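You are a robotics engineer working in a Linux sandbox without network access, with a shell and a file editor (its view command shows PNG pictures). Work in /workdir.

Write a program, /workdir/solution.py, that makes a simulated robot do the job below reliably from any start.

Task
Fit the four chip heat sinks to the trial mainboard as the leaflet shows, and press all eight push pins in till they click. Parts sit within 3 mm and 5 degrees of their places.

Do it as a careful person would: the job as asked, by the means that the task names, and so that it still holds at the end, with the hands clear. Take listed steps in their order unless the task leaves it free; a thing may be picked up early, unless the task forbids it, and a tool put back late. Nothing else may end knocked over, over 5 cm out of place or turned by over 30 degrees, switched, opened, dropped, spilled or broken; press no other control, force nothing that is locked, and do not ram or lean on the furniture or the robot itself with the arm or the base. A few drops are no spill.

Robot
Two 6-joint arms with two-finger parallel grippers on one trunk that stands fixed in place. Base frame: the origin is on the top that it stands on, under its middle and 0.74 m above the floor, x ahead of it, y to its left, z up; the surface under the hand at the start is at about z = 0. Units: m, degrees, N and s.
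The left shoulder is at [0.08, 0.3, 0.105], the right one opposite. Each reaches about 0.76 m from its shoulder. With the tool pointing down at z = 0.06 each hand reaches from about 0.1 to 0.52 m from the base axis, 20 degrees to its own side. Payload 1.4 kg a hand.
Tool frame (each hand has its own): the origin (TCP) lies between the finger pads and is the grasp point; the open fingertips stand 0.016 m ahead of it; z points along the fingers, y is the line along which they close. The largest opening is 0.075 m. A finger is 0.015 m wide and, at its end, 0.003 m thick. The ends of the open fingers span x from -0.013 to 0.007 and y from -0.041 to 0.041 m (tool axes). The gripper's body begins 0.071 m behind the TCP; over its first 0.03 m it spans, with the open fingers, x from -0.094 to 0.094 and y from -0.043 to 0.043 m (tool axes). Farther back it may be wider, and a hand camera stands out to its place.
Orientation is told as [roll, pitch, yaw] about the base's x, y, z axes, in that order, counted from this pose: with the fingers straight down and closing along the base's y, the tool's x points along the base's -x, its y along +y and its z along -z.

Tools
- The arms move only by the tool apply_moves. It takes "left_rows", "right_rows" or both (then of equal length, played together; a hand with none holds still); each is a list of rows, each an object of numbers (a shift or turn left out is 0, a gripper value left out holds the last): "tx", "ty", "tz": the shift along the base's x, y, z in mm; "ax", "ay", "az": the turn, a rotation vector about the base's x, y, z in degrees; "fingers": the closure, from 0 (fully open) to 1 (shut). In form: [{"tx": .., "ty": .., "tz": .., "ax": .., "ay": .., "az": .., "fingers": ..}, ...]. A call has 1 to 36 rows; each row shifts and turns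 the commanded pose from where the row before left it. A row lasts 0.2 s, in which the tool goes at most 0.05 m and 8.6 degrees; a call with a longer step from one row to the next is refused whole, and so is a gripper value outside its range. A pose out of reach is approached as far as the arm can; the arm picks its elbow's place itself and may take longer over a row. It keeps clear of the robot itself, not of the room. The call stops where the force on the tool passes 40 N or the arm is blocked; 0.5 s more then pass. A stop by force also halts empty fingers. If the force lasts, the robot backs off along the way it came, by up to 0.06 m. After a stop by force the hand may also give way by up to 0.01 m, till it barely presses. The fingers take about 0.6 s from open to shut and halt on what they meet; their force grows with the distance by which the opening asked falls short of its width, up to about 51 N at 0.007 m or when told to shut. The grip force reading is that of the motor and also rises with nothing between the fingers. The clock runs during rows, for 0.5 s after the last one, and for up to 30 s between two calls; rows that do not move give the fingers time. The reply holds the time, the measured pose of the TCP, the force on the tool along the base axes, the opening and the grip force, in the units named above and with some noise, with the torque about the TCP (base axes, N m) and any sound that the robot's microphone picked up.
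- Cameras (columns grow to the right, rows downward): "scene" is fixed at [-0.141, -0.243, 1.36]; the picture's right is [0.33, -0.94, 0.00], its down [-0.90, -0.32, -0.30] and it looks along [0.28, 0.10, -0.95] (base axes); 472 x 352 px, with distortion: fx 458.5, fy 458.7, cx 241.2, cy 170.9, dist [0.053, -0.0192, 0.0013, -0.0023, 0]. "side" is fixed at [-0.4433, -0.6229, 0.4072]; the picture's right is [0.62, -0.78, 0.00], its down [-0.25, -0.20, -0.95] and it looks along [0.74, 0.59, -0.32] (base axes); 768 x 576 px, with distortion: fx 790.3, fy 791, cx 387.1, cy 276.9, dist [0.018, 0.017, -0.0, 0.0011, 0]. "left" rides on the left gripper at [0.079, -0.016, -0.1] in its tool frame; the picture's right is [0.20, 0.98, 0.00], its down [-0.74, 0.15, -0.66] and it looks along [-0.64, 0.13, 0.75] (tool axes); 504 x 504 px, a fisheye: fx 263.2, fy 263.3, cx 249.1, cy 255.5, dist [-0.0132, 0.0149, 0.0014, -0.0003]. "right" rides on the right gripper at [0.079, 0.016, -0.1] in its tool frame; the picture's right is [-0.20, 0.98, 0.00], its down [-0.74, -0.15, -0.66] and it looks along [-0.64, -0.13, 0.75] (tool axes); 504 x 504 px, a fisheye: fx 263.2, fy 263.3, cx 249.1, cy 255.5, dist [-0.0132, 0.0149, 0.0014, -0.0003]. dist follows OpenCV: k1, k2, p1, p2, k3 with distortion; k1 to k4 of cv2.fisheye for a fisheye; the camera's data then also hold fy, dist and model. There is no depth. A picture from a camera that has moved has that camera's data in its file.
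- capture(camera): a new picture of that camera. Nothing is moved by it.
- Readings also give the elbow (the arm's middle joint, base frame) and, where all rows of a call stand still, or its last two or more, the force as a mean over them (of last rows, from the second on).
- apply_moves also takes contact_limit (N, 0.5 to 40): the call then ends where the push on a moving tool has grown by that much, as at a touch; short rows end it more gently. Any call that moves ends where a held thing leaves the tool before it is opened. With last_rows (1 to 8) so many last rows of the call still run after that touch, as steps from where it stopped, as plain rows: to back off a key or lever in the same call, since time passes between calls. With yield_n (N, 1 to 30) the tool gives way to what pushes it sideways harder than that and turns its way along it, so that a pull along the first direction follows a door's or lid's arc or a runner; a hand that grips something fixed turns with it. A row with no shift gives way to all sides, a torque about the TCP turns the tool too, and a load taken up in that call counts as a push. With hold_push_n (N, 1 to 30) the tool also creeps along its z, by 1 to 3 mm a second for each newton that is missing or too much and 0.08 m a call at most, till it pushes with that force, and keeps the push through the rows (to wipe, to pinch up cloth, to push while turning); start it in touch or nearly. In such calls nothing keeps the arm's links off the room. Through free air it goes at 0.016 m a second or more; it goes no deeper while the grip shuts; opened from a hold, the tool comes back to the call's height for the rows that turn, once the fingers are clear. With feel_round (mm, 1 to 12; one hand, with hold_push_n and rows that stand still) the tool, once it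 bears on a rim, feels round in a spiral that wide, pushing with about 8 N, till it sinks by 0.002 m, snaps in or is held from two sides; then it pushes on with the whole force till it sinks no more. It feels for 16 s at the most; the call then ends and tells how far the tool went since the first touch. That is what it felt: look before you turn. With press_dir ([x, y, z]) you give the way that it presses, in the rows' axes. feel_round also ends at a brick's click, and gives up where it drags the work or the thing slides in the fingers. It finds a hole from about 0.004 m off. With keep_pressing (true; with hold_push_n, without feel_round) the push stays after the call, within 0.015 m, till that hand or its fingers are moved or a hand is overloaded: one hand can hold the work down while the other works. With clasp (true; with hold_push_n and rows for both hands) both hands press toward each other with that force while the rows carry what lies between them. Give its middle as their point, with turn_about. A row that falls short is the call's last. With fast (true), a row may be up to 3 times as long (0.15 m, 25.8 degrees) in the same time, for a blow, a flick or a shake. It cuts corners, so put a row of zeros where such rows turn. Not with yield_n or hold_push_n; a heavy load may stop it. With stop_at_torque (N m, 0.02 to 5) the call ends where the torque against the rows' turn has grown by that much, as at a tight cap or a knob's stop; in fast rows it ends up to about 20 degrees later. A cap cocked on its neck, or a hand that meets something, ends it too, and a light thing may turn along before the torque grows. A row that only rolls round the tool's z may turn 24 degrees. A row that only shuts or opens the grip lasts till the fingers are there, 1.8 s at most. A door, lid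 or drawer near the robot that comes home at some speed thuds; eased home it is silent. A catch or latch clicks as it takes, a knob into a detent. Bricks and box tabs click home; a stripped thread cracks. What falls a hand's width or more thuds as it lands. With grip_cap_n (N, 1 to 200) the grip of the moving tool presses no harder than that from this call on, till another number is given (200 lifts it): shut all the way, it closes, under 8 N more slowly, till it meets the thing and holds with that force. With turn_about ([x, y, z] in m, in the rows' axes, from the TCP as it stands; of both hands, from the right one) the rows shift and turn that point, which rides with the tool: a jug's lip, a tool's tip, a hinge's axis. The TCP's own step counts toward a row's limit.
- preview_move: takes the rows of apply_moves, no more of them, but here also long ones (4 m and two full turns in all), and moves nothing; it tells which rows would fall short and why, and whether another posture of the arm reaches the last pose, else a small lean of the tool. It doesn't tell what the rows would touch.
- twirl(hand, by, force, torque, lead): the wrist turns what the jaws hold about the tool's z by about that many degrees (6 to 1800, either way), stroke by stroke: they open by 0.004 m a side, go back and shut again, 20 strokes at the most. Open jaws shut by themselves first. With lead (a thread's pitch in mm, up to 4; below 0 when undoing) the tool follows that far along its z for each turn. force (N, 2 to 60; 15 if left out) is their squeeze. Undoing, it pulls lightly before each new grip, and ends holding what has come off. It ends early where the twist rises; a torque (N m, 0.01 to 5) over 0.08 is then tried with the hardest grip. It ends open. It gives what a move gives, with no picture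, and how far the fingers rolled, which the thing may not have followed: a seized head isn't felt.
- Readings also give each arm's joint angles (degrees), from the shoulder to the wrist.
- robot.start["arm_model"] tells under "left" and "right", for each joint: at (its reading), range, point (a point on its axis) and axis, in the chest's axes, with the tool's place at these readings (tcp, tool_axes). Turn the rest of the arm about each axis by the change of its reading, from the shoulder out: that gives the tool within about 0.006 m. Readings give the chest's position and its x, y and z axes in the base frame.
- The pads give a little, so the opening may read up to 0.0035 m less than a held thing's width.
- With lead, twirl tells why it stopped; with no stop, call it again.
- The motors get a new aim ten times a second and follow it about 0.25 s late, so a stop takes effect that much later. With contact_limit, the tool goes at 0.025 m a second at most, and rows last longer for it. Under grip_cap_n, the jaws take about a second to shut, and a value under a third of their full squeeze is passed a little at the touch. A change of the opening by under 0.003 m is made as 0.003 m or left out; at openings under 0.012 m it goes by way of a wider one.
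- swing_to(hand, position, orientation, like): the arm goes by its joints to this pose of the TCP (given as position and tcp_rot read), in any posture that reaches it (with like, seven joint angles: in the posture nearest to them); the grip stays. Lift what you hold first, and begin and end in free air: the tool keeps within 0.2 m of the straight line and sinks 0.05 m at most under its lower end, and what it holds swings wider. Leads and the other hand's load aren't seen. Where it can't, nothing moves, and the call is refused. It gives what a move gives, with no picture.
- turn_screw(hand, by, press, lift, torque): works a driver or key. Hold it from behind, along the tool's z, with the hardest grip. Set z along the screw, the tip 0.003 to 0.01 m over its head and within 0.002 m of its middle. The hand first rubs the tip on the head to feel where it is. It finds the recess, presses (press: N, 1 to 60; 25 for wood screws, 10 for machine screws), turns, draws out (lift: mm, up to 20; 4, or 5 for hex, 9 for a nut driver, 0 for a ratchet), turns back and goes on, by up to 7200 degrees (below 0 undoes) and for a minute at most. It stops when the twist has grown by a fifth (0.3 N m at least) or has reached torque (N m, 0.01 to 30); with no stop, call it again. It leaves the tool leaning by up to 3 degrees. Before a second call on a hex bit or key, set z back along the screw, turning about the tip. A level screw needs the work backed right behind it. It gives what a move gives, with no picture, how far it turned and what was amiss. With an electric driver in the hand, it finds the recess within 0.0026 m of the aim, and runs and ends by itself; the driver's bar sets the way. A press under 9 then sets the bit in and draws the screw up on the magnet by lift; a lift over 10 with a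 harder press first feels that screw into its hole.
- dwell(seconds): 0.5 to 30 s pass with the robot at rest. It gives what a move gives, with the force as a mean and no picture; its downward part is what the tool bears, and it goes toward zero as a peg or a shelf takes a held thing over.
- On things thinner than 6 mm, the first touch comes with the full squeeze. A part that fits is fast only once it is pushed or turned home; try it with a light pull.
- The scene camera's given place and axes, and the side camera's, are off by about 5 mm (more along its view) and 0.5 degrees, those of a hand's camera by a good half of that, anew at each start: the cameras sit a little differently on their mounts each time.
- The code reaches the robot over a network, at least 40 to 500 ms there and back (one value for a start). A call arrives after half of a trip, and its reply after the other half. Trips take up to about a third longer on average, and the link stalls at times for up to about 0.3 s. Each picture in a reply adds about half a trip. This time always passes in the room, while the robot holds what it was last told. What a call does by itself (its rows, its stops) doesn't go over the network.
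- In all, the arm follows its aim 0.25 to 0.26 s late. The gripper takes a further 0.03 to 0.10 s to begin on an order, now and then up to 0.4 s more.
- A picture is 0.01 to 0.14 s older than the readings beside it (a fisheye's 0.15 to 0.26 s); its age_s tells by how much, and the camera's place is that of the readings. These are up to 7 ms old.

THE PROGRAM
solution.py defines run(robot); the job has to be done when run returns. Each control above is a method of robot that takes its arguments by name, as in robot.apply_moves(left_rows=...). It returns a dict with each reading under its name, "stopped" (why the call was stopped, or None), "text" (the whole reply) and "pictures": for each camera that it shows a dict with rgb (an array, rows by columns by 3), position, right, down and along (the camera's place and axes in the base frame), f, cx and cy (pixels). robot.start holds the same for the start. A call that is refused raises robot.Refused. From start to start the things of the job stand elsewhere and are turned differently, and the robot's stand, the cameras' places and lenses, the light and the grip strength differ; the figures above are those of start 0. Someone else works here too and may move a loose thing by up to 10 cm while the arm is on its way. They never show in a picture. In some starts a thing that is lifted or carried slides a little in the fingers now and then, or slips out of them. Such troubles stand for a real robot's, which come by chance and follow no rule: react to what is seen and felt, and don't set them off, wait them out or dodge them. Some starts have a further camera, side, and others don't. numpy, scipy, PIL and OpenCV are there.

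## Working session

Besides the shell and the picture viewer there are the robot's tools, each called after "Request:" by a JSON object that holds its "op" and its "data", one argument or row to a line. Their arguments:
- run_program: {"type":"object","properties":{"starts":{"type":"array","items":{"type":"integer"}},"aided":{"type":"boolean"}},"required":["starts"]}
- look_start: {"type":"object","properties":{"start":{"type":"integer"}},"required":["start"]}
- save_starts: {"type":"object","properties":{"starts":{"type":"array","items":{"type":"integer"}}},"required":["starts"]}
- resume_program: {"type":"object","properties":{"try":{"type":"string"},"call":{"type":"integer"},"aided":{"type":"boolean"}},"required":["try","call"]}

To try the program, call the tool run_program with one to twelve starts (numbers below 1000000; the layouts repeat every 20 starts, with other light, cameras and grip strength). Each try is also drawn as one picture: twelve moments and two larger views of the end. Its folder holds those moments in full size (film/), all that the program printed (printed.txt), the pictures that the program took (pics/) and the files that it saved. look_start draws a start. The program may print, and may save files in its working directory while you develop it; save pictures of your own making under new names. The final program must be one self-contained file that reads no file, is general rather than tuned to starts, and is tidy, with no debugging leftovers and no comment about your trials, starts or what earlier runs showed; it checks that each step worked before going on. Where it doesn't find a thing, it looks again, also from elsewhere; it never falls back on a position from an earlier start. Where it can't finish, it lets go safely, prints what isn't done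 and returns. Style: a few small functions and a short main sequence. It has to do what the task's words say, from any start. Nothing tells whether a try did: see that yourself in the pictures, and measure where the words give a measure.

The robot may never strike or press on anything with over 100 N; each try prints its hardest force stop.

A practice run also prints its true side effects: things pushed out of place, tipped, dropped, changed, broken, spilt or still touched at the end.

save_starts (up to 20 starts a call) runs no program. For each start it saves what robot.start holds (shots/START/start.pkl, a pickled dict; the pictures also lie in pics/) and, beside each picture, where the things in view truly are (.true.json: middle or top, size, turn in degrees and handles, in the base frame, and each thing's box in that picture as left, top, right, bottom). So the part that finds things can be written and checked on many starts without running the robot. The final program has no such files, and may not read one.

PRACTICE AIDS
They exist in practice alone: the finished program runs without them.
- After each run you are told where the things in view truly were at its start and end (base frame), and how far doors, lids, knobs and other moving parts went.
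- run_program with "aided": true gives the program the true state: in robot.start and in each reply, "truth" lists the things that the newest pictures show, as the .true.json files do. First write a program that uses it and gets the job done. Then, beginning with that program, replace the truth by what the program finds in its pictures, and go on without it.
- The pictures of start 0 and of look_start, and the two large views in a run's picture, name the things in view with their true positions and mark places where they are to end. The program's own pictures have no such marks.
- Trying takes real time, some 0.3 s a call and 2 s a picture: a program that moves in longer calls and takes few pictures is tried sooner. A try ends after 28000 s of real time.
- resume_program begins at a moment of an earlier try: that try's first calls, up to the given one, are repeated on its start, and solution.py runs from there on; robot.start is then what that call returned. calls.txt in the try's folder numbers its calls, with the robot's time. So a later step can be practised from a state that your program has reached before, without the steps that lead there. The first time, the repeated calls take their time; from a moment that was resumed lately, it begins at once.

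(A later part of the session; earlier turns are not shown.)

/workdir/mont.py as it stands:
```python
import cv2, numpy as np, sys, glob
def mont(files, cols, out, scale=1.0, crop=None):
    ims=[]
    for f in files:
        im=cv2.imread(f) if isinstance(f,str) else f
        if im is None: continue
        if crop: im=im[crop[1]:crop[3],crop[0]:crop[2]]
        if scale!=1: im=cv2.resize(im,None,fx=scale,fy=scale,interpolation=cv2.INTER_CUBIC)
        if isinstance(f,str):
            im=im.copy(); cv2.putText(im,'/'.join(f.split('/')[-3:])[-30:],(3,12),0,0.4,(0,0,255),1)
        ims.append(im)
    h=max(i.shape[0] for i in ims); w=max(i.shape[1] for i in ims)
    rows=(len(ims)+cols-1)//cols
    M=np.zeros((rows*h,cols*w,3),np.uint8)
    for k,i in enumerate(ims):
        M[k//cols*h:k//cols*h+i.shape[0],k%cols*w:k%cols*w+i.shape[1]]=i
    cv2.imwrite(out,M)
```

View /workdir/tmp/a.png

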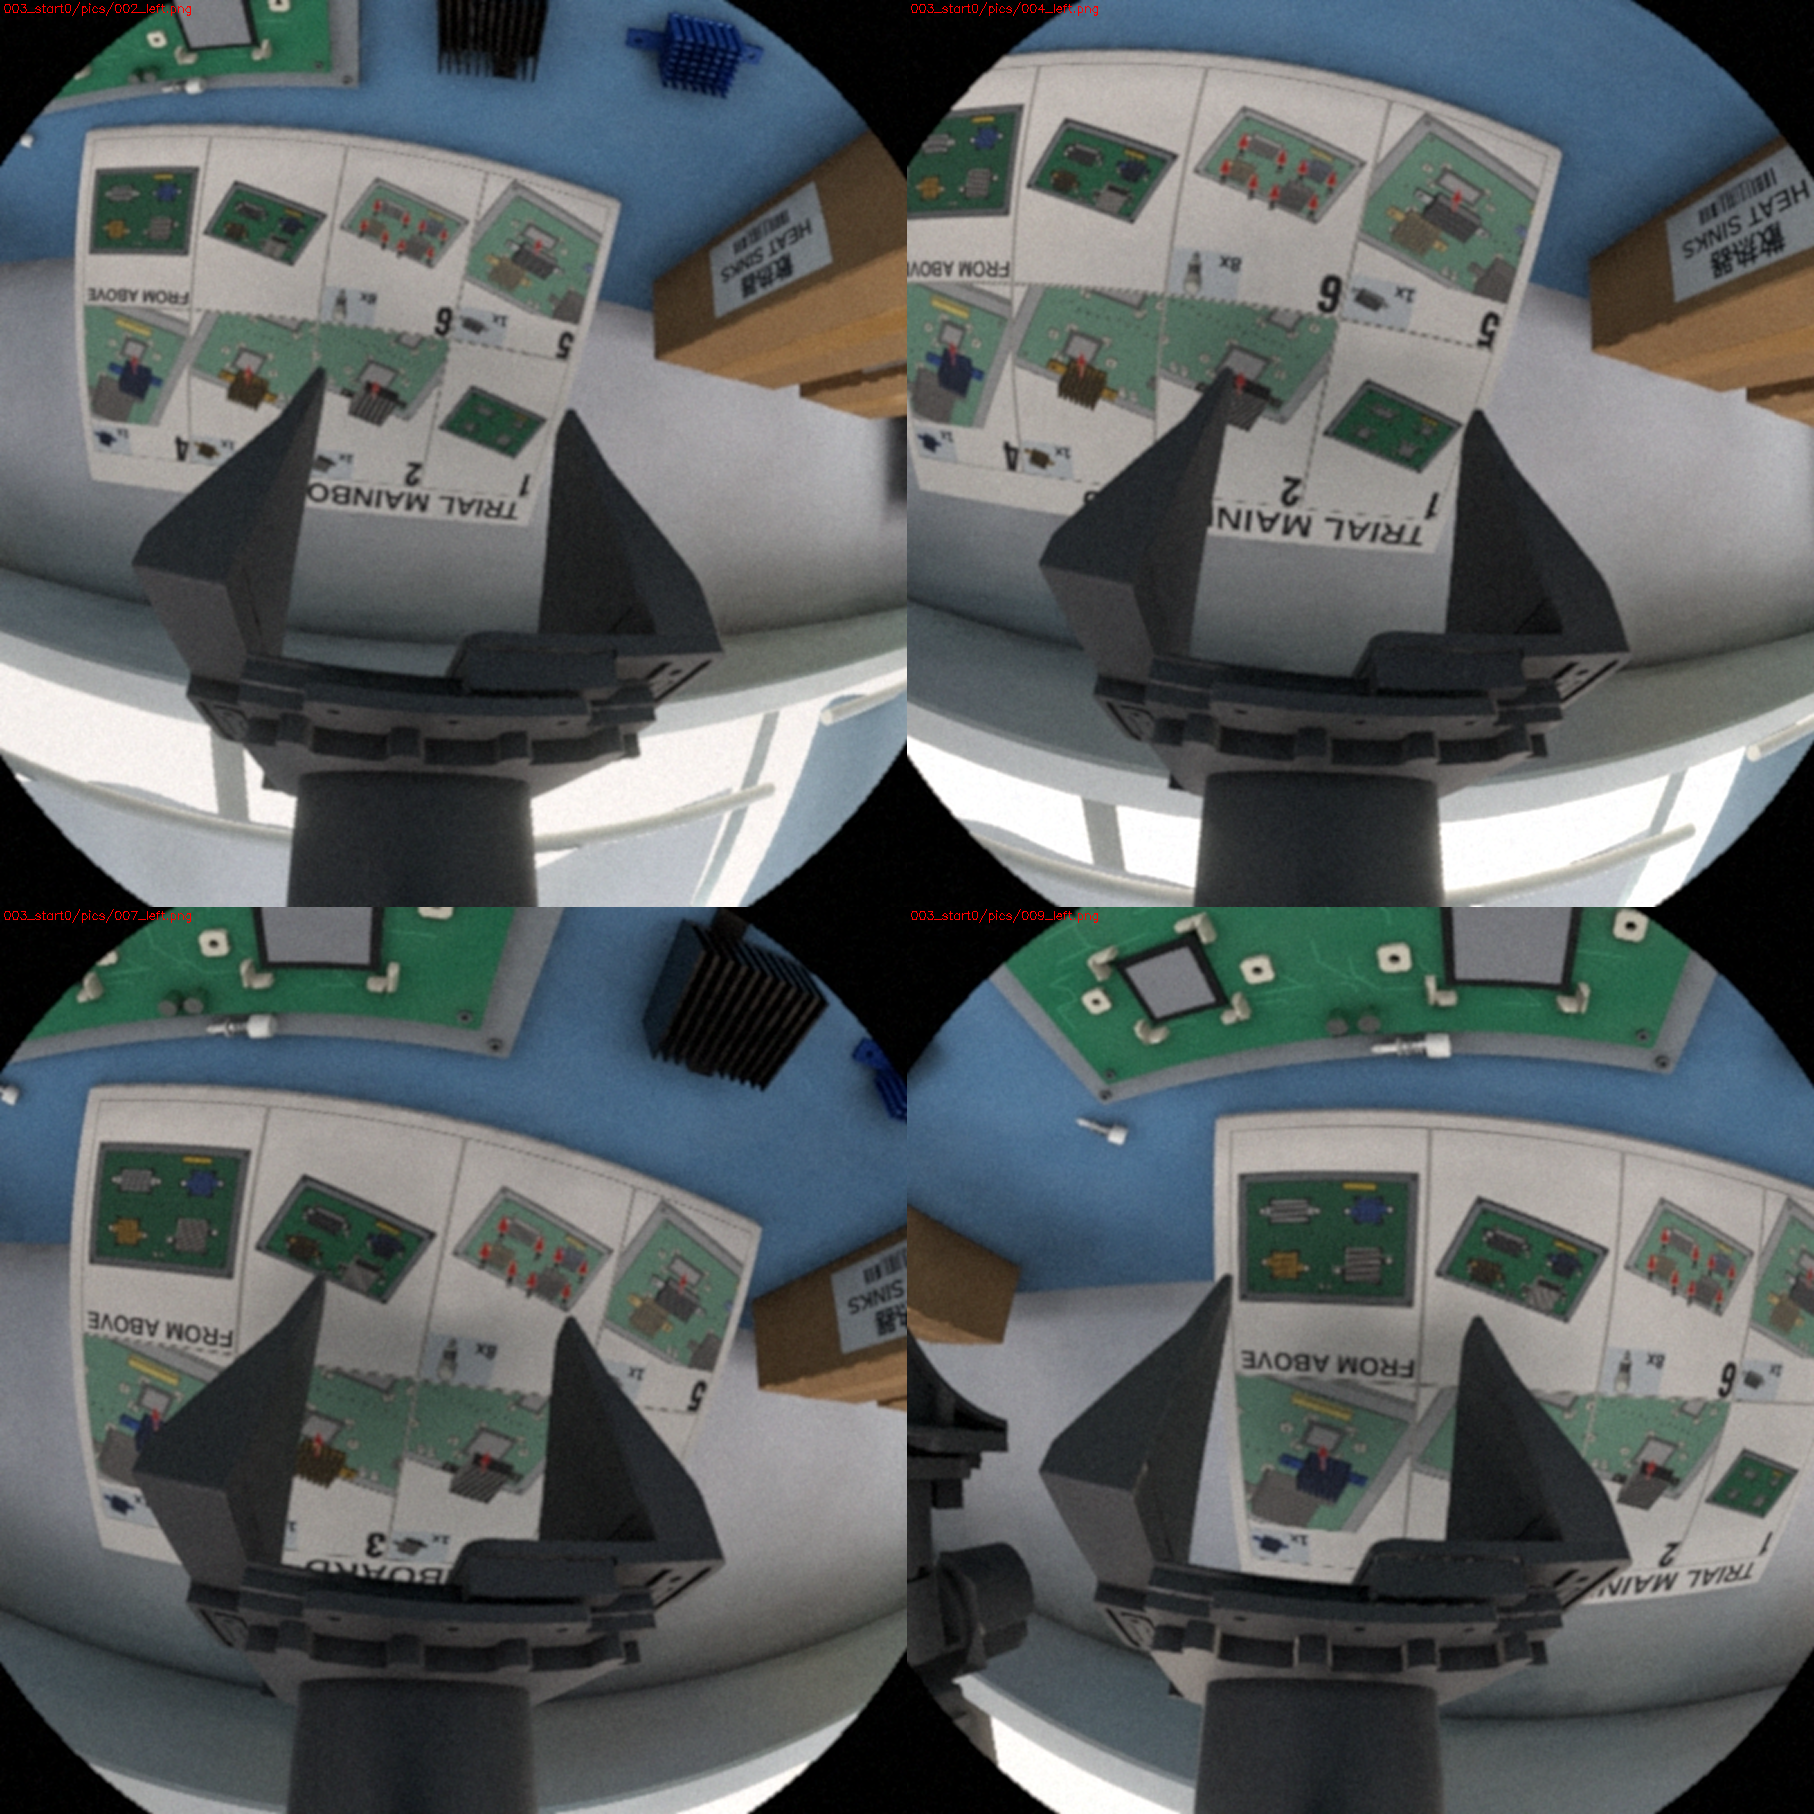

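View /workdir/tmp/b.png

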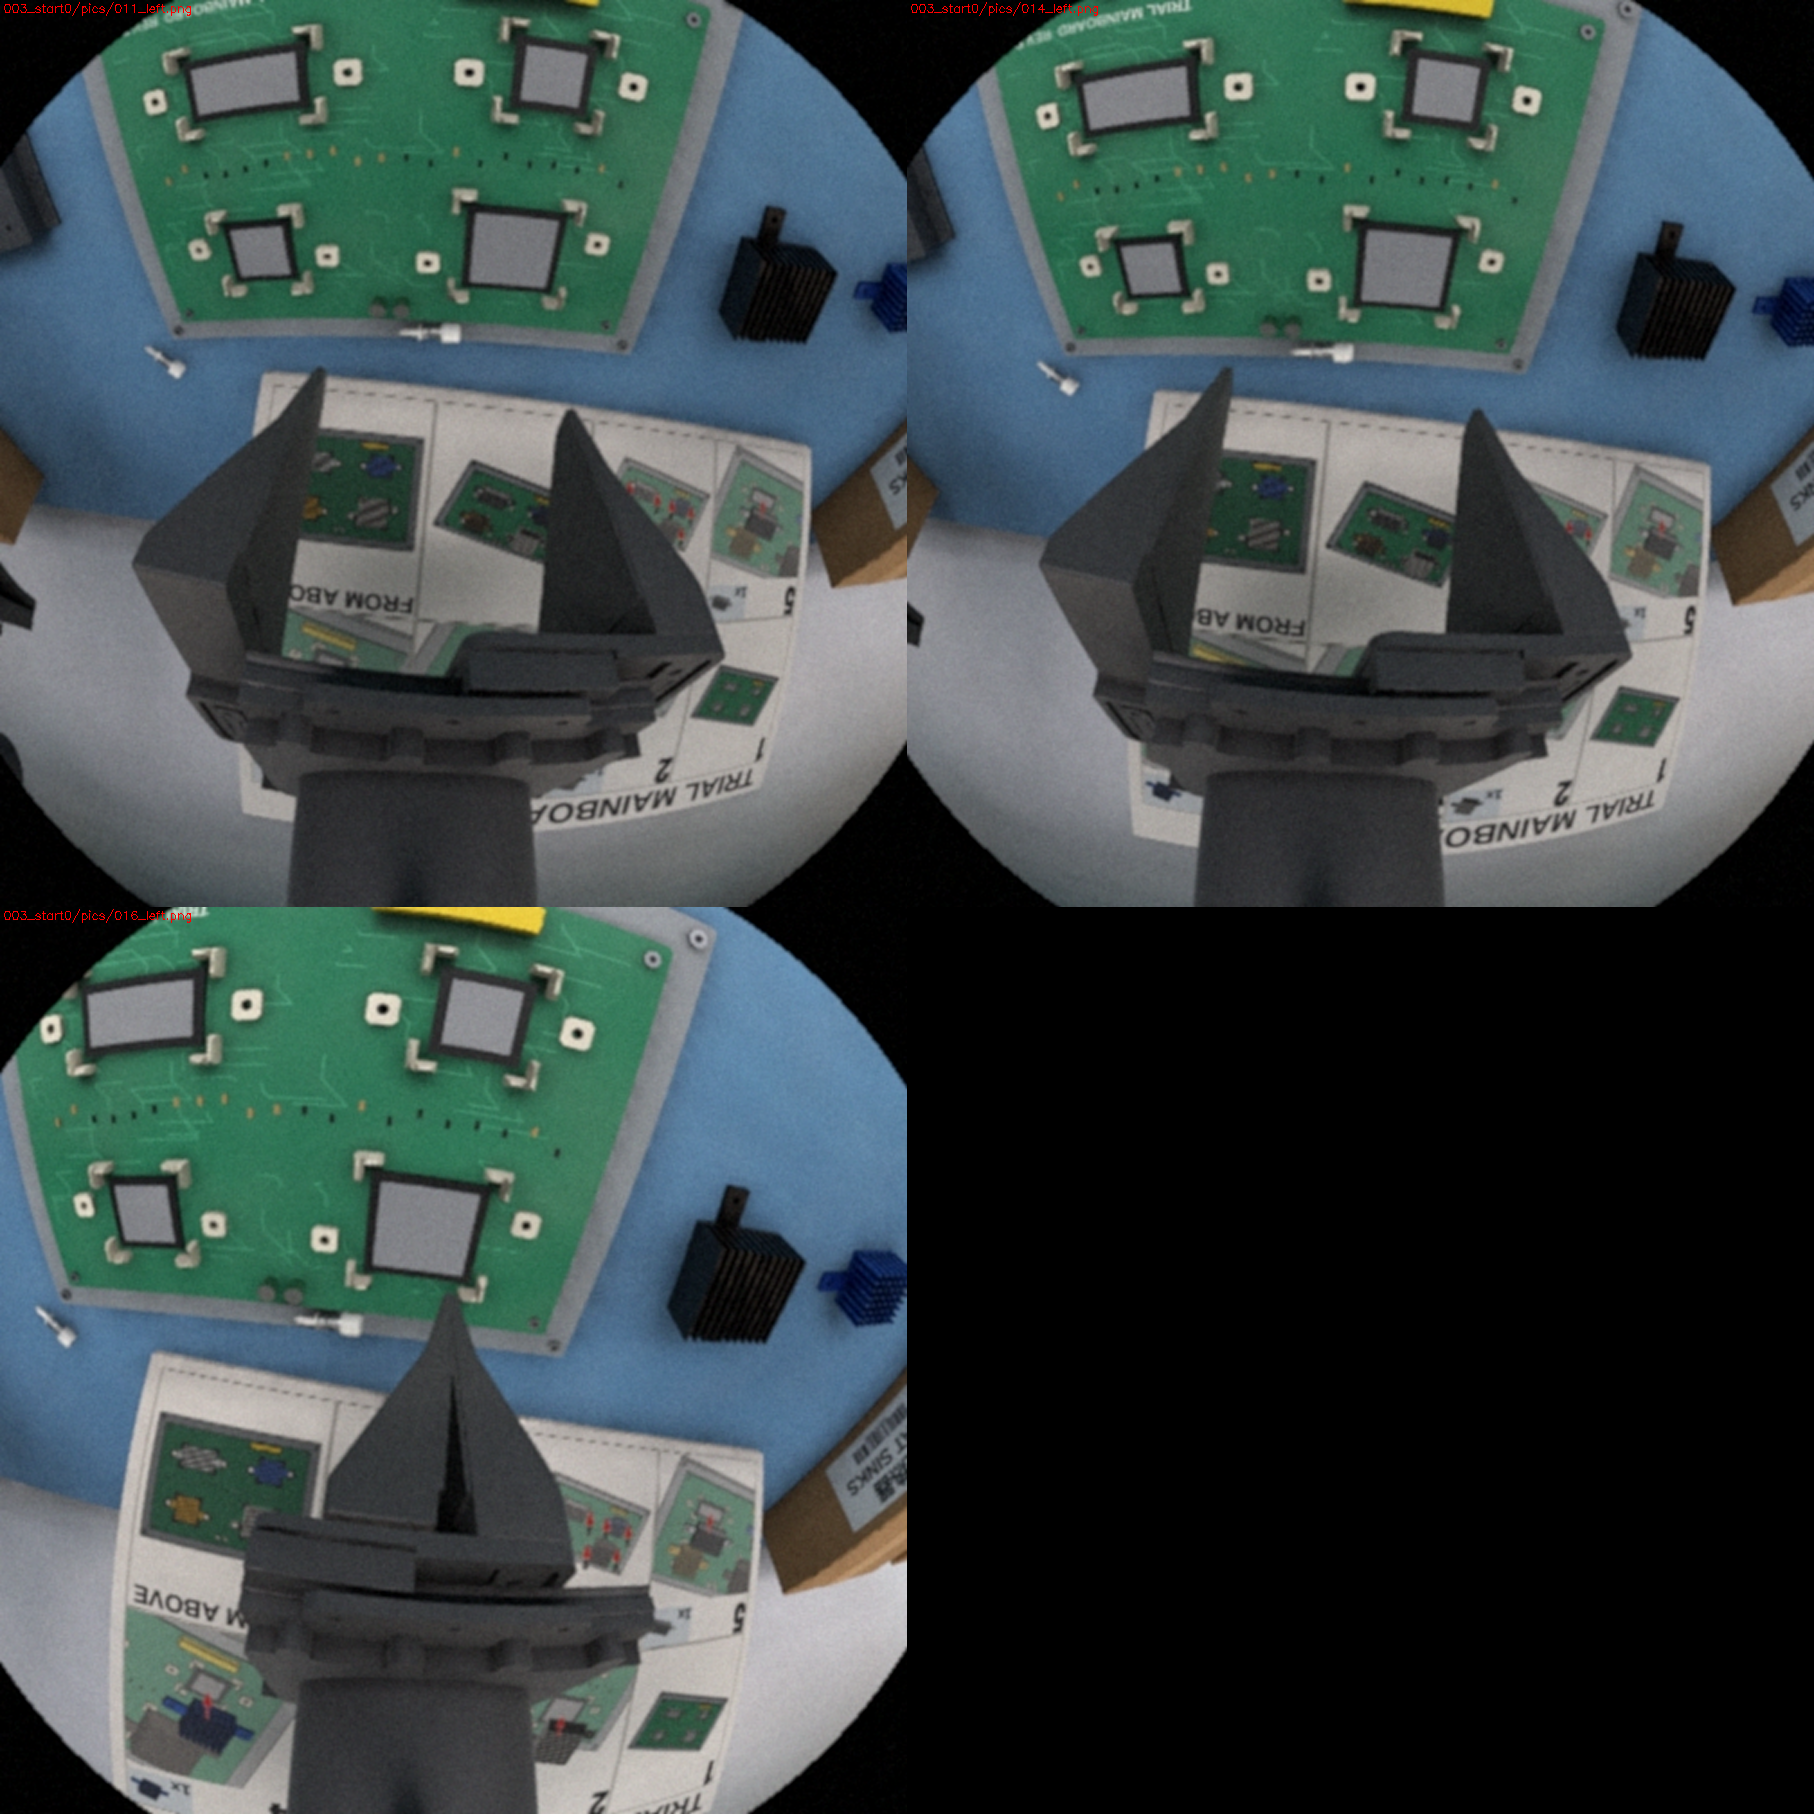

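```bash
cd /workdir; mkdir -p dev; cat > dev/kin.py <<'E'
import numpy as np
from scipy.spatial.transform import Rotation as Rot
R0=np.diag([-1.,1,-1])
def T(R=np.eye(3),p=(0,0,0)):
    M=np.eye(4); M[:3,:3]=R; M[:3,3]=p; return M
def inv(M):
    return T(M[:3,:3].T,-M[:3,:3].T@M[:3,3])
def rv(w): 
    w=np.asarray(w,float); t=np.linalg.norm(w)
    if t<1e-12: return np.eye(3)
    k=w/t; K=np.array([[0,-k[2],k[1]],[k[2],0,-k[0]],[-k[1],k[0],0]])
    return np.eye(3)+np.sin(t)*K+(1-np.cos(t))*K@K
def logR(R): return Rot.from_matrix(R).as_rotvec()
def rpy(p,a): return T(Rot.from_euler('xyz',a,degrees=True).as_matrix()@R0,p)
def pose(r,h): return rpy(r[h+'_position'],r[h+'_tcp_rot'])
def diff(A,B): return np.r_[A[:3,3]-B[:3,3],logR(A[:3,:3]@B[:3,:3].T)]
IDX=[0,1,3,4,5,6]
class Kin:
    def __init__(s,start,h):
        m=start['arm_model'][h]
        s.at=np.radians(m['at'])[IDX]; s.rng=np.radians(m['range'])[IDX]
        s.pt=np.array(m['point'])[IDX]+start['chest position']; s.ax=np.array(m['axis'])[IDX]
        s.ax/=np.linalg.norm(s.ax,axis=1)[:,None]
        s.T0=T(Rot.from_matrix(np.array(m['tool_axes']).T).as_matrix(),np.array(m['tcp'])+start['chest position'])
    def fk(s,q,jac=False):
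        M=np.eye(4); P=[];A=[]
        for i in range(6):
            P.append(M[:3,:3]@s.pt[i]+M[:3,3]); A.append(M[:3,:3]@s.ax[i])
            R=rv(s.ax[i]*(q[i]-s.at[i])); M=M@T(R,s.pt[i]-R@s.pt[i])
        M=M@s.T0
        if not jac: return M
        P=np.array(P);A=np.array(A)
        return M,np.r_[np.cross(A,M[:3,3]-P).T,A.T],P
    def ik(s,M,q=None):
        q=s.at.copy() if q is None else q.copy()
        for _ in range(60):
            F,J,_=s.fk(q,True); e=diff(M,F)
            if np.abs(e).max()<1e-5: return q
            d=np.linalg.solve(J.T@J+1e-5*np.eye(6),J.T@e)
            q+=d*min(1,0.4/np.abs(d).max())
        return None
    def margin(s,q):
        return -1 if q is None else np.degrees(min((q-s.rng[:,0]).min(),(s.rng[:,1]-q).min()))
def joints(r,h): return np.radians(r[h+'_joint angles'])[IDX]
def campose(p): return T(Rot.from_matrix(np.c_[p['right'],p['down'],p['along']]).as_matrix(),p['position'])
E
cat > tmp/t.py <<'E'
import sys; sys.path.insert(0,'/workdir/dev')
from kin import *
import pickle
np.set_printoptions(precision=4,suppress=True,linewidth=150)
s=pickle.load(open('shots/0/start.pkl','rb'))
K=Kin(s,'left')
print(K.fk(np.radians([32.6,-6.9,97.2,50.6,112.1,24.3])), rpy([0.3798,0.1498,0.2184],[0.5,-44,-0.6]))
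print(K.fk(np.radians([36.1,51.1,42.3,85.7,89.8,36.1])))
for i in [0,1,2,3,7]:
  s=pickle.load(open(f'shots/{i}/start.pkl','rb'))
  for h in ['left','right']:
    C=inv(pose(s,h))@campose(s['pictures'][h]); p=s['pictures'][h]
    print(i,h,C[:3,3],np.degrees(logR(C[:3,:3])),p['f'],p['cx'],p['cy'],p['dist'])
# reach
for z in [0.02,0.05,0.08,0.12,0.16]:
  for tilt in [20,0,-10,-20,-30]:
    ok=[r for r in np.arange(0.05,0.8,0.01) if K.margin(K.ik(rpy([0.06+r,0.3,z],[0,tilt,0])))>3]
    print(z,tilt,ok[0] if ok else None,ok[-1] if ok else None)
E
python3 tmp/t.py
```

```text
[[-0.719   0.0038  0.695   0.3803]
 [ 0.0073  1.      0.0021  0.1498]
 [-0.6949  0.0065 -0.719   0.2183]
 [ 0.      0.      0.      1.    ]] [[-0.7193  0.0044  0.6947  0.3798]
 [ 0.0075  1.      0.0015  0.1498]
 [-0.6947  0.0063 -0.7193  0.2184]
 [ 0.      0.      0.      1.    ]]
[[-0.9999  0.0001  0.0106  0.4016]
 [-0.      0.9999 -0.0121  0.0183]
 [-0.0106 -0.0121 -0.9999  0.0754]
 [ 0.      0.      0.      1.    ]]
0 left [ 0.0779 -0.0167 -0.1005] [-34.3434 -27.9921  74.7336] 263.2 249.1 255.5 [-0.0132  0.0149  0.0014 -0.0003]
0 right [ 0.0794  0.0162 -0.1001] [-29.5109 -36.2698  96.8558] 263.2 249.1 255.5 [-0.0132  0.0149  0.0014 -0.0003]
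1 left [ 0.0787 -0.0169 -0.1005] [-34.3928 -28.0232  74.6133] 263.2 249.1 255.5 [-0.0132  0.0149  0.0014 -0.0003]
1 right [ 0.0791  0.0174 -0.1001] [-29.4825 -36.2622  96.8221] 263.2 249.1 255.5 [-0.0132  0.0149  0.0014 -0.0003]
2 left [ 0.0783 -0.0169 -0.1004] [-34.3403 -28.0133  74.7358] 263.2 249.1 255.5 [-0.0132  0.0149  0.0014 -0.0003]
2 right [ 0.0791  0.0162 -0.1001] [-29.5674 -36.2295  96.8727] 263.2 249.1 255.5 [-0.0132  0.0149  0.0014 -0.0003]
3 left [ 0.0785 -0.0162 -0.1004] [-34.3347 -27.9366  74.6172] 263.2 249.1 255.5 [-0.0132  0.0149  0.0014 -0.0003]
3 right [ 0.0791  0.0161 -0.0999] [-29.5499 -36.2633  96.7164] 263.2 249.1 255.5 [-0.0132  0.0149  0.0014 -0.0003]
7 left [ 0.0781 -0.0162 -0.1004] [-34.4155 -28.0454  74.6499] 263.2 249.1 255.5 [-0.0132  0.0149  0.0014 -0.0003]
7 right [ 0.0789  0.0156 -0.0998] [-29.6177 -36.3003  96.8047] 263.2 249.1 255.5 [-0.0132  0.0149  0.0014 -0.0003]
0.02 20 0.05 0.34
0.02 0 0.05 0.4600000000000001
0.02 -10 0.05 0.5000000000000001
0.02 -20 0.05 0.5500000000000002
0.02 -30 0.060000000000000005 0.5900000000000002
0.05 20 0.05 0.31000000000000005
0.05 0 0.05 0.44000000000000006
0.05 -10 0.05 0.49000000000000005
0.05 -20 0.05 0.5400000000000001
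0.05 -30 0.05 0.5800000000000002
0.08 20 0.05 0.26000000000000006
0.08 0 0.05 0.42000000000000004
0.08 -10 0.05 0.4800000000000001
0.08 -20 0.05 0.5300000000000001
0.08 -30 0.05 0.5700000000000002
0.12 20 None None
0.12 0 0.08000000000000002 0.37000000000000005
0.12 -10 0.07 0.45000000000000007
0.12 -20 0.060000000000000005 0.5000000000000001
0.12 -30 0.05 0.5500000000000002
0.16 20 None None
0.16 0 0.17000000000000004 0.28
0.16 -10 0.11000000000000001 0.4000000000000001
0.16 -20 0.09000000000000001 0.4800000000000001
0.16 -30 0.07 0.5300000000000001
```

```bash
cd /workdir; cat > dev/rig.py <<'E'
import pickle, time
from kin import *
np.set_printoptions(precision=4,suppress=True,linewidth=170)
class Rig:
    def __init__(s,robot):
        s.robot=robot; s.r=robot.start; s.log=[]
        s.K={h:Kin(robot.start,h) for h in ('left','right')} if 'arm_model' in robot.start else None
        s.cmd={h:pose(s.r,h) for h in ('left','right')}
    def step(s,h,d,n=None,f=None,hold=0,**kw):
        d=np.r_[np.array(d[:3],float),d[3:] if len(d)>3 else [0,0,0]]
        n=n or int(max(np.linalg.norm(d[:3])/30,np.linalg.norm(d[3:])/7))+1
        row=dict(zip(['tx','ty','tz','ax','ay','az'],map(float,d/n)))
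        if f is not None: row['fingers']=f
        s.r=s.robot.apply_moves(**{h+'_rows':[row]*n+[{'tx':0.}]*hold},**kw)
        s.cmd[h]=T(rv(np.radians(d[3:]))@s.cmd[h][:3,:3],s.cmd[h][:3,3]+d[:3]/1000)
        extra=[l for l in s.r['text'].split('\n') if not any(l.startswith(a) for a in ('left_','right_','chest','clock')) and 'joints allow' not in l]
        if extra or s.r['stopped']: print('   !',s.r['stopped'],extra)
        return s.r
    def go(s,h,M,f=None,**kw):
        d=diff(M,s.cmd[h]); return s.step(h,np.r_[d[:3]*1000,np.degrees(d[3:])],f=f,**kw)
    def err(s,h):
        d=diff(pose(s.r,h),s.cmd[h]); return np.r_[d[:3]*1000,np.degrees(d[3:])].round(1)
    def show(s,h,t=''):
        print(t,'t',s.r['clock'],'pos',s.r[h+'_position'],'err',s.err(h),'F',s.r[h+'_force'],'gap',s.r[h+'_finger_gap'],s.r[h+'_grasp_force'],'q',np.degrees(joints(s.r,h)))
    def cap(s,c,tag=''):
        r=s.robot.capture(camera=c)
        s.log.append(dict(cam=c,tag=tag,pic=r['pictures'][c],read={k:v for k,v in s.r.items() if k not in('pictures',)},truth=r.get('truth'),cmd=dict(s.cmd)))
        return r['pictures'][c]
    def save(s): pickle.dump(s.log,open('log.pkl','wb'))
def frame(p,z,x):
    z=np.array(z,float); z/=np.linalg.norm(z); x=np.array(x,float); x-=z*(x@z); x/=np.linalg.norm(x)
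    return T(np.c_[x,np.cross(z,x),z],p)
E
cat > solution.py <<'E'
import sys; sys.path.insert(0,'/workdir/dev')
from rig import *
def run(robot):
    g=Rig(robot); h='right'
    g.go(h,rpy([0.33,-0.1,0.1],[0,0,0])); g.show(h,'go')
    for i in range(2): g.step(h,[0,0,0]); g.show(h,'zero')
    for ax in range(3):
        for sg in (1,-1):
            for i in range(6):
                d=np.zeros(3); d[ax]=sg*1.0
                g.step(h,d); g.show(h,f'{ax} {sg}')
    g.go(h,rpy([0.3,-0.08,0.1],[0,0,0]),f=0.7); g.show(h,'go')
    L='left'
    g.go(L,frame([0.33,0.15,0.2],[0,-1,-1],[-1,0,0])); g.show(L)
    g.go(L,frame([0.36,0.0,0.13],[0.2,-1,-0.3],[-1,0,0])); g.show(L)
    g.cap(L)
    g.go(L,frame([0.38,-0.02,0.11],[0.3,-1,-0.1],[-1,0,0])); g.show(L)
    g.cap(L)
    g.go(L,frame([0.40,0.04,0.11],[0.3,-1,-0.1],[-1,0,0])); g.show(L)
    g.cap(L)
    g.go(h,rpy([0.3,-0.08,0.1],[0,0,45])); g.show(h,'go'); g.cap(L)
    g.go(h,rpy([0.3,-0.08,0.1],[0,0,90])); g.show(h,'go'); g.cap(L)
    g.step(h,[0,0,0],f=0.); g.cap(L)
    g.step(h,[0,0,0],f=1.); g.cap(L)
    g.cap('side')
    g.save()
E
```

```text
(no output)
```

Request:
{"op": "run_program", "data": {
  "starts": [3]
}}

```text
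start 3: the program ran to its end; ended at 46 s after 56 calls; force stops 0; side effects: none; picture: runs/004_start3/film.png
truly, at the start (base frame, m): chip heat sink middle [0.152, -0.056, 0.013], turned 92.0 degrees; chip heat sink middle [0.329, 0.072, 0.009], turned 19.0 degrees; chip heat sink middle [0.31, 0.209, 0.012], turned -163.0 degrees; chip heat sink middle [0.172, 0.107, 0.008], turned 49.0 degrees; push pin middle [0.145, -0.315, 0.004], turned -17.0 degrees; push pin middle [0.341, -0.267, 0.004], turned 100.0 degrees; push pin middle [0.439, -0.276, 0.004], turned 4.0 degrees; push pin middle [0.343, -0.11, 0.015], turned -36.0 degrees; push pin middle [0.359, -0.325, 0.004], turned -175.0 degrees; push pin middle [0.132, -0.198, 0.004], turned -152.0 degrees; push pin middle [0.165, -0.409, 0.004], turned -67.0 degrees; push pin middle [0.16, -0.242, 0.004], turned -105.0 degrees; carton middle [0.43, 0.425, 0.045], turned 0.0 degrees; trial mainboard leaflet middle [0.576, -0.072, 0.133], turned -92.0 degrees; carton middle [0.43, -0.605, 0.045], turned 0.0 degrees; carton middle [0.43, 0.655, 0.045], turned 0.0 degrees
truly, at the end (base frame, m): chip heat sink middle [0.152, -0.056, 0.013], turned 92.0 degrees; chip heat sink middle [0.329, 0.072, 0.009], turned 19.0 degrees; chip heat sink middle [0.31, 0.209, 0.012], turned -163.0 degrees; chip heat sink middle [0.172, 0.107, 0.008], turned 49.0 degrees; push pin middle [0.145, -0.315, 0.004], turned -17.0 degrees; push pin middle [0.341, -0.267, 0.004], turned 100.0 degrees; push pin middle [0.439, -0.276, 0.004], turned 4.0 degrees; push pin middle [0.343, -0.11, 0.015], turned -36.0 degrees; push pin middle [0.359, -0.325, 0.004], turned -175.0 degrees; push pin middle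 [0.132, -0.198, 0.004], turned -152.0 degrees; push pin middle [0.165, -0.409, 0.004], turned -67.0 degrees; push pin middle [0.16, -0.242, 0.004], turned -105.0 degrees; trial mainboard leaflet middle [0.576, -0.072, 0.133], turned -92.0 degrees; carton middle [0.43, 0.425, 0.045], turned 0.0 degrees
32.8 22.7 83.3 74.4 89.6 32.8]
2 1 t 24.4 pos [0.3288, -0.0973, 0.0993] err [-1.2  2.7 -3.7  0.1  0.4 -0. ] F [0.2, 0.7, -0.3] gap 0.0749 0.0 q [32.8 22.6 83.3 74.4 89.6 32.8]
2 1 t 25.1 pos [0.3277, -0.098, 0.0996] err [-2.3  2.  -4.4  0.   0.7  0. ] F [0.1, 0.4, -1.7] gap 0.0749 0.0 q [32.8 22.6 83.2 74.7 89.6 32.8]
2 1 t 25.9 pos [0.3272, -0.0984, 0.1] err [-2.8  1.6 -5.  -0.1  0.8  0. ] F [-0.6, -0.3, -1.6] gap 0.0749 0.1 q [32.8 22.6 83.1 74.9 89.6 32.8]
2 1 t 26.7 pos [0.3276, -0.0985, 0.1019] err [-2.4  1.5 -4.1  0.   0.7  0. ] F [-0.2, -0.1, -1.4] gap 0.0749 0.0 q [32.7 22.6 82.7 75.3 89.7 32.7]
2 -1 t 27.5 pos [0.3278, -0.0981, 0.1018] err [-2.2  1.9 -3.2  0.   0.6  0. ] F [0.3, 0.7, -0.5] gap 0.0749 0.0 q [32.8 22.6 82.7 75.2 89.7 32.7]
2 -1 t 28.2 pos [0.3281, -0.0982, 0.1017] err [-1.9  1.8 -2.3  0.   0.6  0. ] F [1.4, 2.2, 0.9] gap 0.0749 0.1 q [32.7 22.6 82.7 75.1 89.7 32.7]
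2 -1 t 29.0 pos [0.3283, -0.0984, 0.1017] err [-1.7  1.6 -1.3  0.   0.6  0. ] F [1.2, 2.3, 2.3] gap 0.0749 0.0 q [32.7 22.6 82.7 75.1 89.7 32.7]
2 -1 t 29.8 pos [0.3286, -0.0979, 0.1015] err [-1.4  2.1 -0.5  0.1  0.5 -0. ] F [3.1, 1.7, 2.1] gap 0.0749 0.0 q [32.7 22.6 82.7 75.  89.7 32.7]
2 -1 t 30.5 pos [0.3281, -0.0979, 0.1003] err [-1.9  2.1 -0.7  0.1  0.5 -0. ] F [3.2, 1.6, 2.2] gap 0.0749 0.0 q [32.8 22.6 83.1 74.7 89.7 32.7]
2 -1 t 31.3 pos [0.3284, -0.0978, 0.1001] err [-1.6  2.2  0.1  0.1  0.5 -0. ] F [2.4, 1.1, 0.2] gap 0.0749 0.0 q [32.8 22.6 83.1 74.6 89.7 32.7]
go t 32.8 pos [0.3018, -0.0811, 0.0987] err [ 1.8 -1.1 -1.3 -0.   0.6  0.3] F [2.2, 2.4, 1.3] gap 0.022 0.1 q [37.3 20.  87.1 73.4 89.7 37.1]
 t 34.8 pos [0.3318, 0.1513, 0.1974] err [ 1.8  1.3 -2.6  0.7  0.3  0.1] F [5.0, 1.2, 2.8] gap 0.0749 0.0 q [ 5.8  8.7 89.7 76.2 46.   8.3]
 t 36.5 pos [0.3613, 0.0012, 0.1384] err [ 1.3  1.2  8.4 -0.4 -0.9 -0.2] F [4.0, -1.0, 1.1] gap 0.0749 0.1 q [ 23.2  10.4 128.3 -22.2  37.6  64.3]
 t 37.6 pos [0.3815, -0.0178, 0.1168] err [ 1.5  2.2  6.8 -0.1 -0.6 -0.1] F [1.0, -0.1, 2.4] gap 0.0749 0.1 q [ 24.9  23.6 133.9 -59.8  41.9  82. ]
 t 38.9 pos [0.3993, 0.0388, 0.1102] err [-0.7 -1.2  0.2 -0.1 -0.1  0.3] F [0.5, -0.6, -0.2] gap 0.0749 0.1 q [ 15.1  24.  134.7 -58.7  32.5  79.8]
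go t 41.0 pos [0.2976, -0.0814, 0.1013] err [-2.4 -1.4  1.3  0.1 -0.1 -0.6] F [-2.5, -2.3, -0.8] gap 0.022 0.0 q [42.8 20.8 85.2 73.8 89.9 -1.6]
go t 43.0 pos [0.2999, -0.0808, 0.0974] err [-0.1 -0.8 -2.6 -0.3  0.4 -0.7] F [3.4, 2.4, 1.5] gap 0.022 0.1 q [ 47.6  19.3  88.3  73.   89.9 -41.7]
```

```bash
cd /workdir; cut -c1-130 runs/004_start3/printed.txt | head -30; python3 -c "
from mont import *
import glob
f=sorted(glob.glob('runs/004_start3/pics/0*_left.png'))[1:]
mont(f[:6],3,'tmp/a.png',1.3)
"
```

```text
go t 2.0 pos [0.328, -0.1026, 0.102] err [-2.  -2.6  2.   0.5 -0.2  0.2] F [0.0, -0.5, 0.1] gap 0.0749 0.2 q [32.2 21.2 84.5 73.9 
zero t 2.8 pos [0.3275, -0.1019, 0.1023] err [-2.5 -1.9  2.3  0.5 -0.1  0.4] F [-0.6, -0.2, 1.3] gap 0.0749 0.1 q [32.3 21.2 84.5 
zero t 3.5 pos [0.3275, -0.1019, 0.1023] err [-2.5 -1.9  2.3  0.5 -0.1  0.4] F [-0.6, -0.4, 0.8] gap 0.0749 0.1 q [32.3 21.2 84.5 
0 1 t 4.3 pos [0.3274, -0.1019, 0.1002] err [-3.6 -1.9  0.2  0.3  0.2  0.3] F [-1.5, -1.3, -1.1] gap 0.0749 0.1 q [32.3 21.6 84.5 
0 1 t 5.1 pos [0.3282, -0.1016, 0.0999] err [-3.8 -1.6 -0.1  0.3  0.2  0.3] F [-3.8, -1.6, -1.9] gap 0.0749 0.0 q [32.3 21.8 84.2 
0 1 t 5.9 pos [0.3301, -0.1007, 0.0999] err [-2.9 -0.7 -0.1  0.4  0.1  0.3] F [-3.7, -1.8, -1.9] gap 0.0749 0.1 q [32.3 22.2 83.7 
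0 1 t 6.6 pos [0.3313, -0.0996, 0.0999] err [-2.7  0.4 -0.1  0.4  0.   0.3] F [-4.0, -3.3, -2.6] gap 0.0749 0.1 q [32.3 22.4 83.3 
0 1 t 7.4 pos [0.3325, -0.0989, 0.1005] err [-2.5  1.1  0.5  0.5 -0.1  0.3] F [-3.1, -1.6, -1.8] gap 0.0749 0.2 q [32.3 22.7 82.9 
0 1 t 8.2 pos [0.3329, -0.0993, 0.1002] err [-3.1  0.7  0.2  0.5  0.   0.2] F [-2.7, -1.5, -0.8] gap 0.0749 0.1 q [32.2 22.7 82.9 
0 -1 t 8.9 pos [0.333, -0.0994, 0.1003] err [-2.   0.6  0.3  0.5 -0.1  0.2] F [-1.8, -0.6, 0.6] gap 0.0749 0.0 q [32.1 22.7 82.9 7
0 -1 t 9.7 pos [0.3329, -0.0991, 0.1002] err [-1.1  0.9  0.2  0.5 -0.1  0.2] F [-2.4, -0.8, -0.7] gap 0.0749 0.0 q [32.2 22.7 82.8
0 -1 t 10.5 pos [0.3327, -0.0988, 0.1002] err [-0.3  1.2  0.2  0.5 -0.1  0.3] F [-1.3, -0.4, -1.5] gap 0.0749 0.0 q [32.3 22.7 82.
0 -1 t 11.3 pos [0.3324, -0.0985, 0.1004] err [ 0.4  1.5  0.4  0.5 -0.1  0.3] F [1.2, 0.3, 0.0] gap 0.0749 0.0 q [32.3 22.7 82.9 7
0 -1 t 12.0 pos [0.3324, -0.0985, 0.1004] err [ 1.4  1.5  0.4  0.5 -0.1  0.3] F [0.8, 1.2, 0.2] gap 0.0749 0.1 q [32.3 22.7 82.9 7
0 -1 t 12.8 pos [0.3309, -0.0991, 0.0988] err [ 0.9  0.9 -1.2  0.3  0.2  0.3] F [1.4, 0.8, 1.4] gap 0.0749 0.1 q [32.4 22.7 83.3 7
1 1 t 13.6 pos [0.3307, -0.0989, 0.0988] err [ 0.7  0.1 -1.2  0.3  0.3  0.3] F [1.6, 0.7, 0.1] gap 0.0749 0.0 q [32.4 22.7 83.3 74
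1 1 t 14.3 pos [0.3297, -0.0975, 0.0988] err [-0.3  0.5 -1.2  0.3  0.3  0.3] F [1.6, 1.0, -0.4] gap 0.0749 0.0 q [32.7 22.7 83.3 7
1 1 t 15.1 pos [0.3297, -0.0975, 0.0988] err [-0.3 -0.5 -1.2  0.3  0.3  0.3] F [1.8, 0.4, 0.1] gap 0.0749 0.1 q [32.7 22.7 83.3 74
1 1 t 15.9 pos [0.329, -0.0964, 0.0988] err [-1.  -0.4 -1.2  0.3  0.3  0.3] F [0.6, -1.1, -0.2] gap 0.0749 0.1 q [32.9 22.7 83.3 7
1 1 t 16.7 pos [0.3284, -0.0957, 0.099] err [-1.6 -0.7 -1.   0.2  0.3  0.3] F [-1.1, -0.8, -0.6] gap 0.0749 0.1 q [33.  22.7 83.3 
1 1 t 17.4 pos [0.3285, -0.0956, 0.099] err [-1.5 -1.6 -1.   0.3  0.3  0.3] F [-1.0, -0.7, -0.6] gap 0.0749 0.1 q [33.  22.7 83.3 
1 -1 t 18.2 pos [0.328, -0.0948, 0.0986] err [-2.   0.2 -1.4  0.3  0.3  0.3] F [-0.4, -1.4, -0.9] gap 0.0749 0.1 q [33.2 22.7 83.3
1 -1 t 19.0 pos [0.3282, -0.095, 0.0987] err [-1.8  1.  -1.3  0.3  0.3  0.3] F [-1.1, -0.1, -0.1] gap 0.0749 0.0 q [33.1 22.7 83.3
1 -1 t 19.7 pos [0.3286, -0.0954, 0.0989] err [-1.4  1.6 -1.1  0.3  0.3  0.2] F [1.0, -0.6, 0.6] gap 0.0749 0.1 q [33.1 22.7 83.3 
1 -1 t 20.5 pos [0.3287, -0.096, 0.0989] err [-1.3  2.  -1.1  0.3  0.3  0.1] F [-0.6, 0.4, -0.9] gap 0.0749 0.1 q [33.  22.7 83.3 
1 -1 t 21.3 pos [0.329, -0.0963, 0.0989] err [-1.   2.7 -1.1  0.3  0.3  0.1] F [1.2, 0.5, 1.2] gap 0.0749 0.0 q [32.9 22.7 83.3 74
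1 -1 t 22.1 pos [0.329, -0.0965, 0.0989] err [-1.   3.5 -1.1  0.3  0.3 -0. ] F [2.2, 1.3, -0.2] gap 0.0749 0.0 q [32.9 22.7 83.3 7
2 1 t 22.8 pos [0.3292, -0.0973, 0.0989] err [-0.8  2.7 -2.1  0.2  0.3 -0. ] F [3.0, 2.1, -0.7] gap 0.0749 0.1 q [32.8 22.7 83.3 7
2 1 t 23.6 pos [0.3287, -0.0973, 0.0993] err [-1.3  2.7 -2.7  0.1  0.4 -0. ] F [-0.5, 0.6, -0.4] gap 0.0749 0.1 q [32.8 22.7 83.3 
2 1 t 24.4 pos [0.3288, -0.0973, 0.0993] err [-1.2  2.7 -3.7  0.1  0.4 -0. ] F [0.2, 0.7, -0.3] gap 0.0749 0.0 q [32.8 22.6 83.3 7
```

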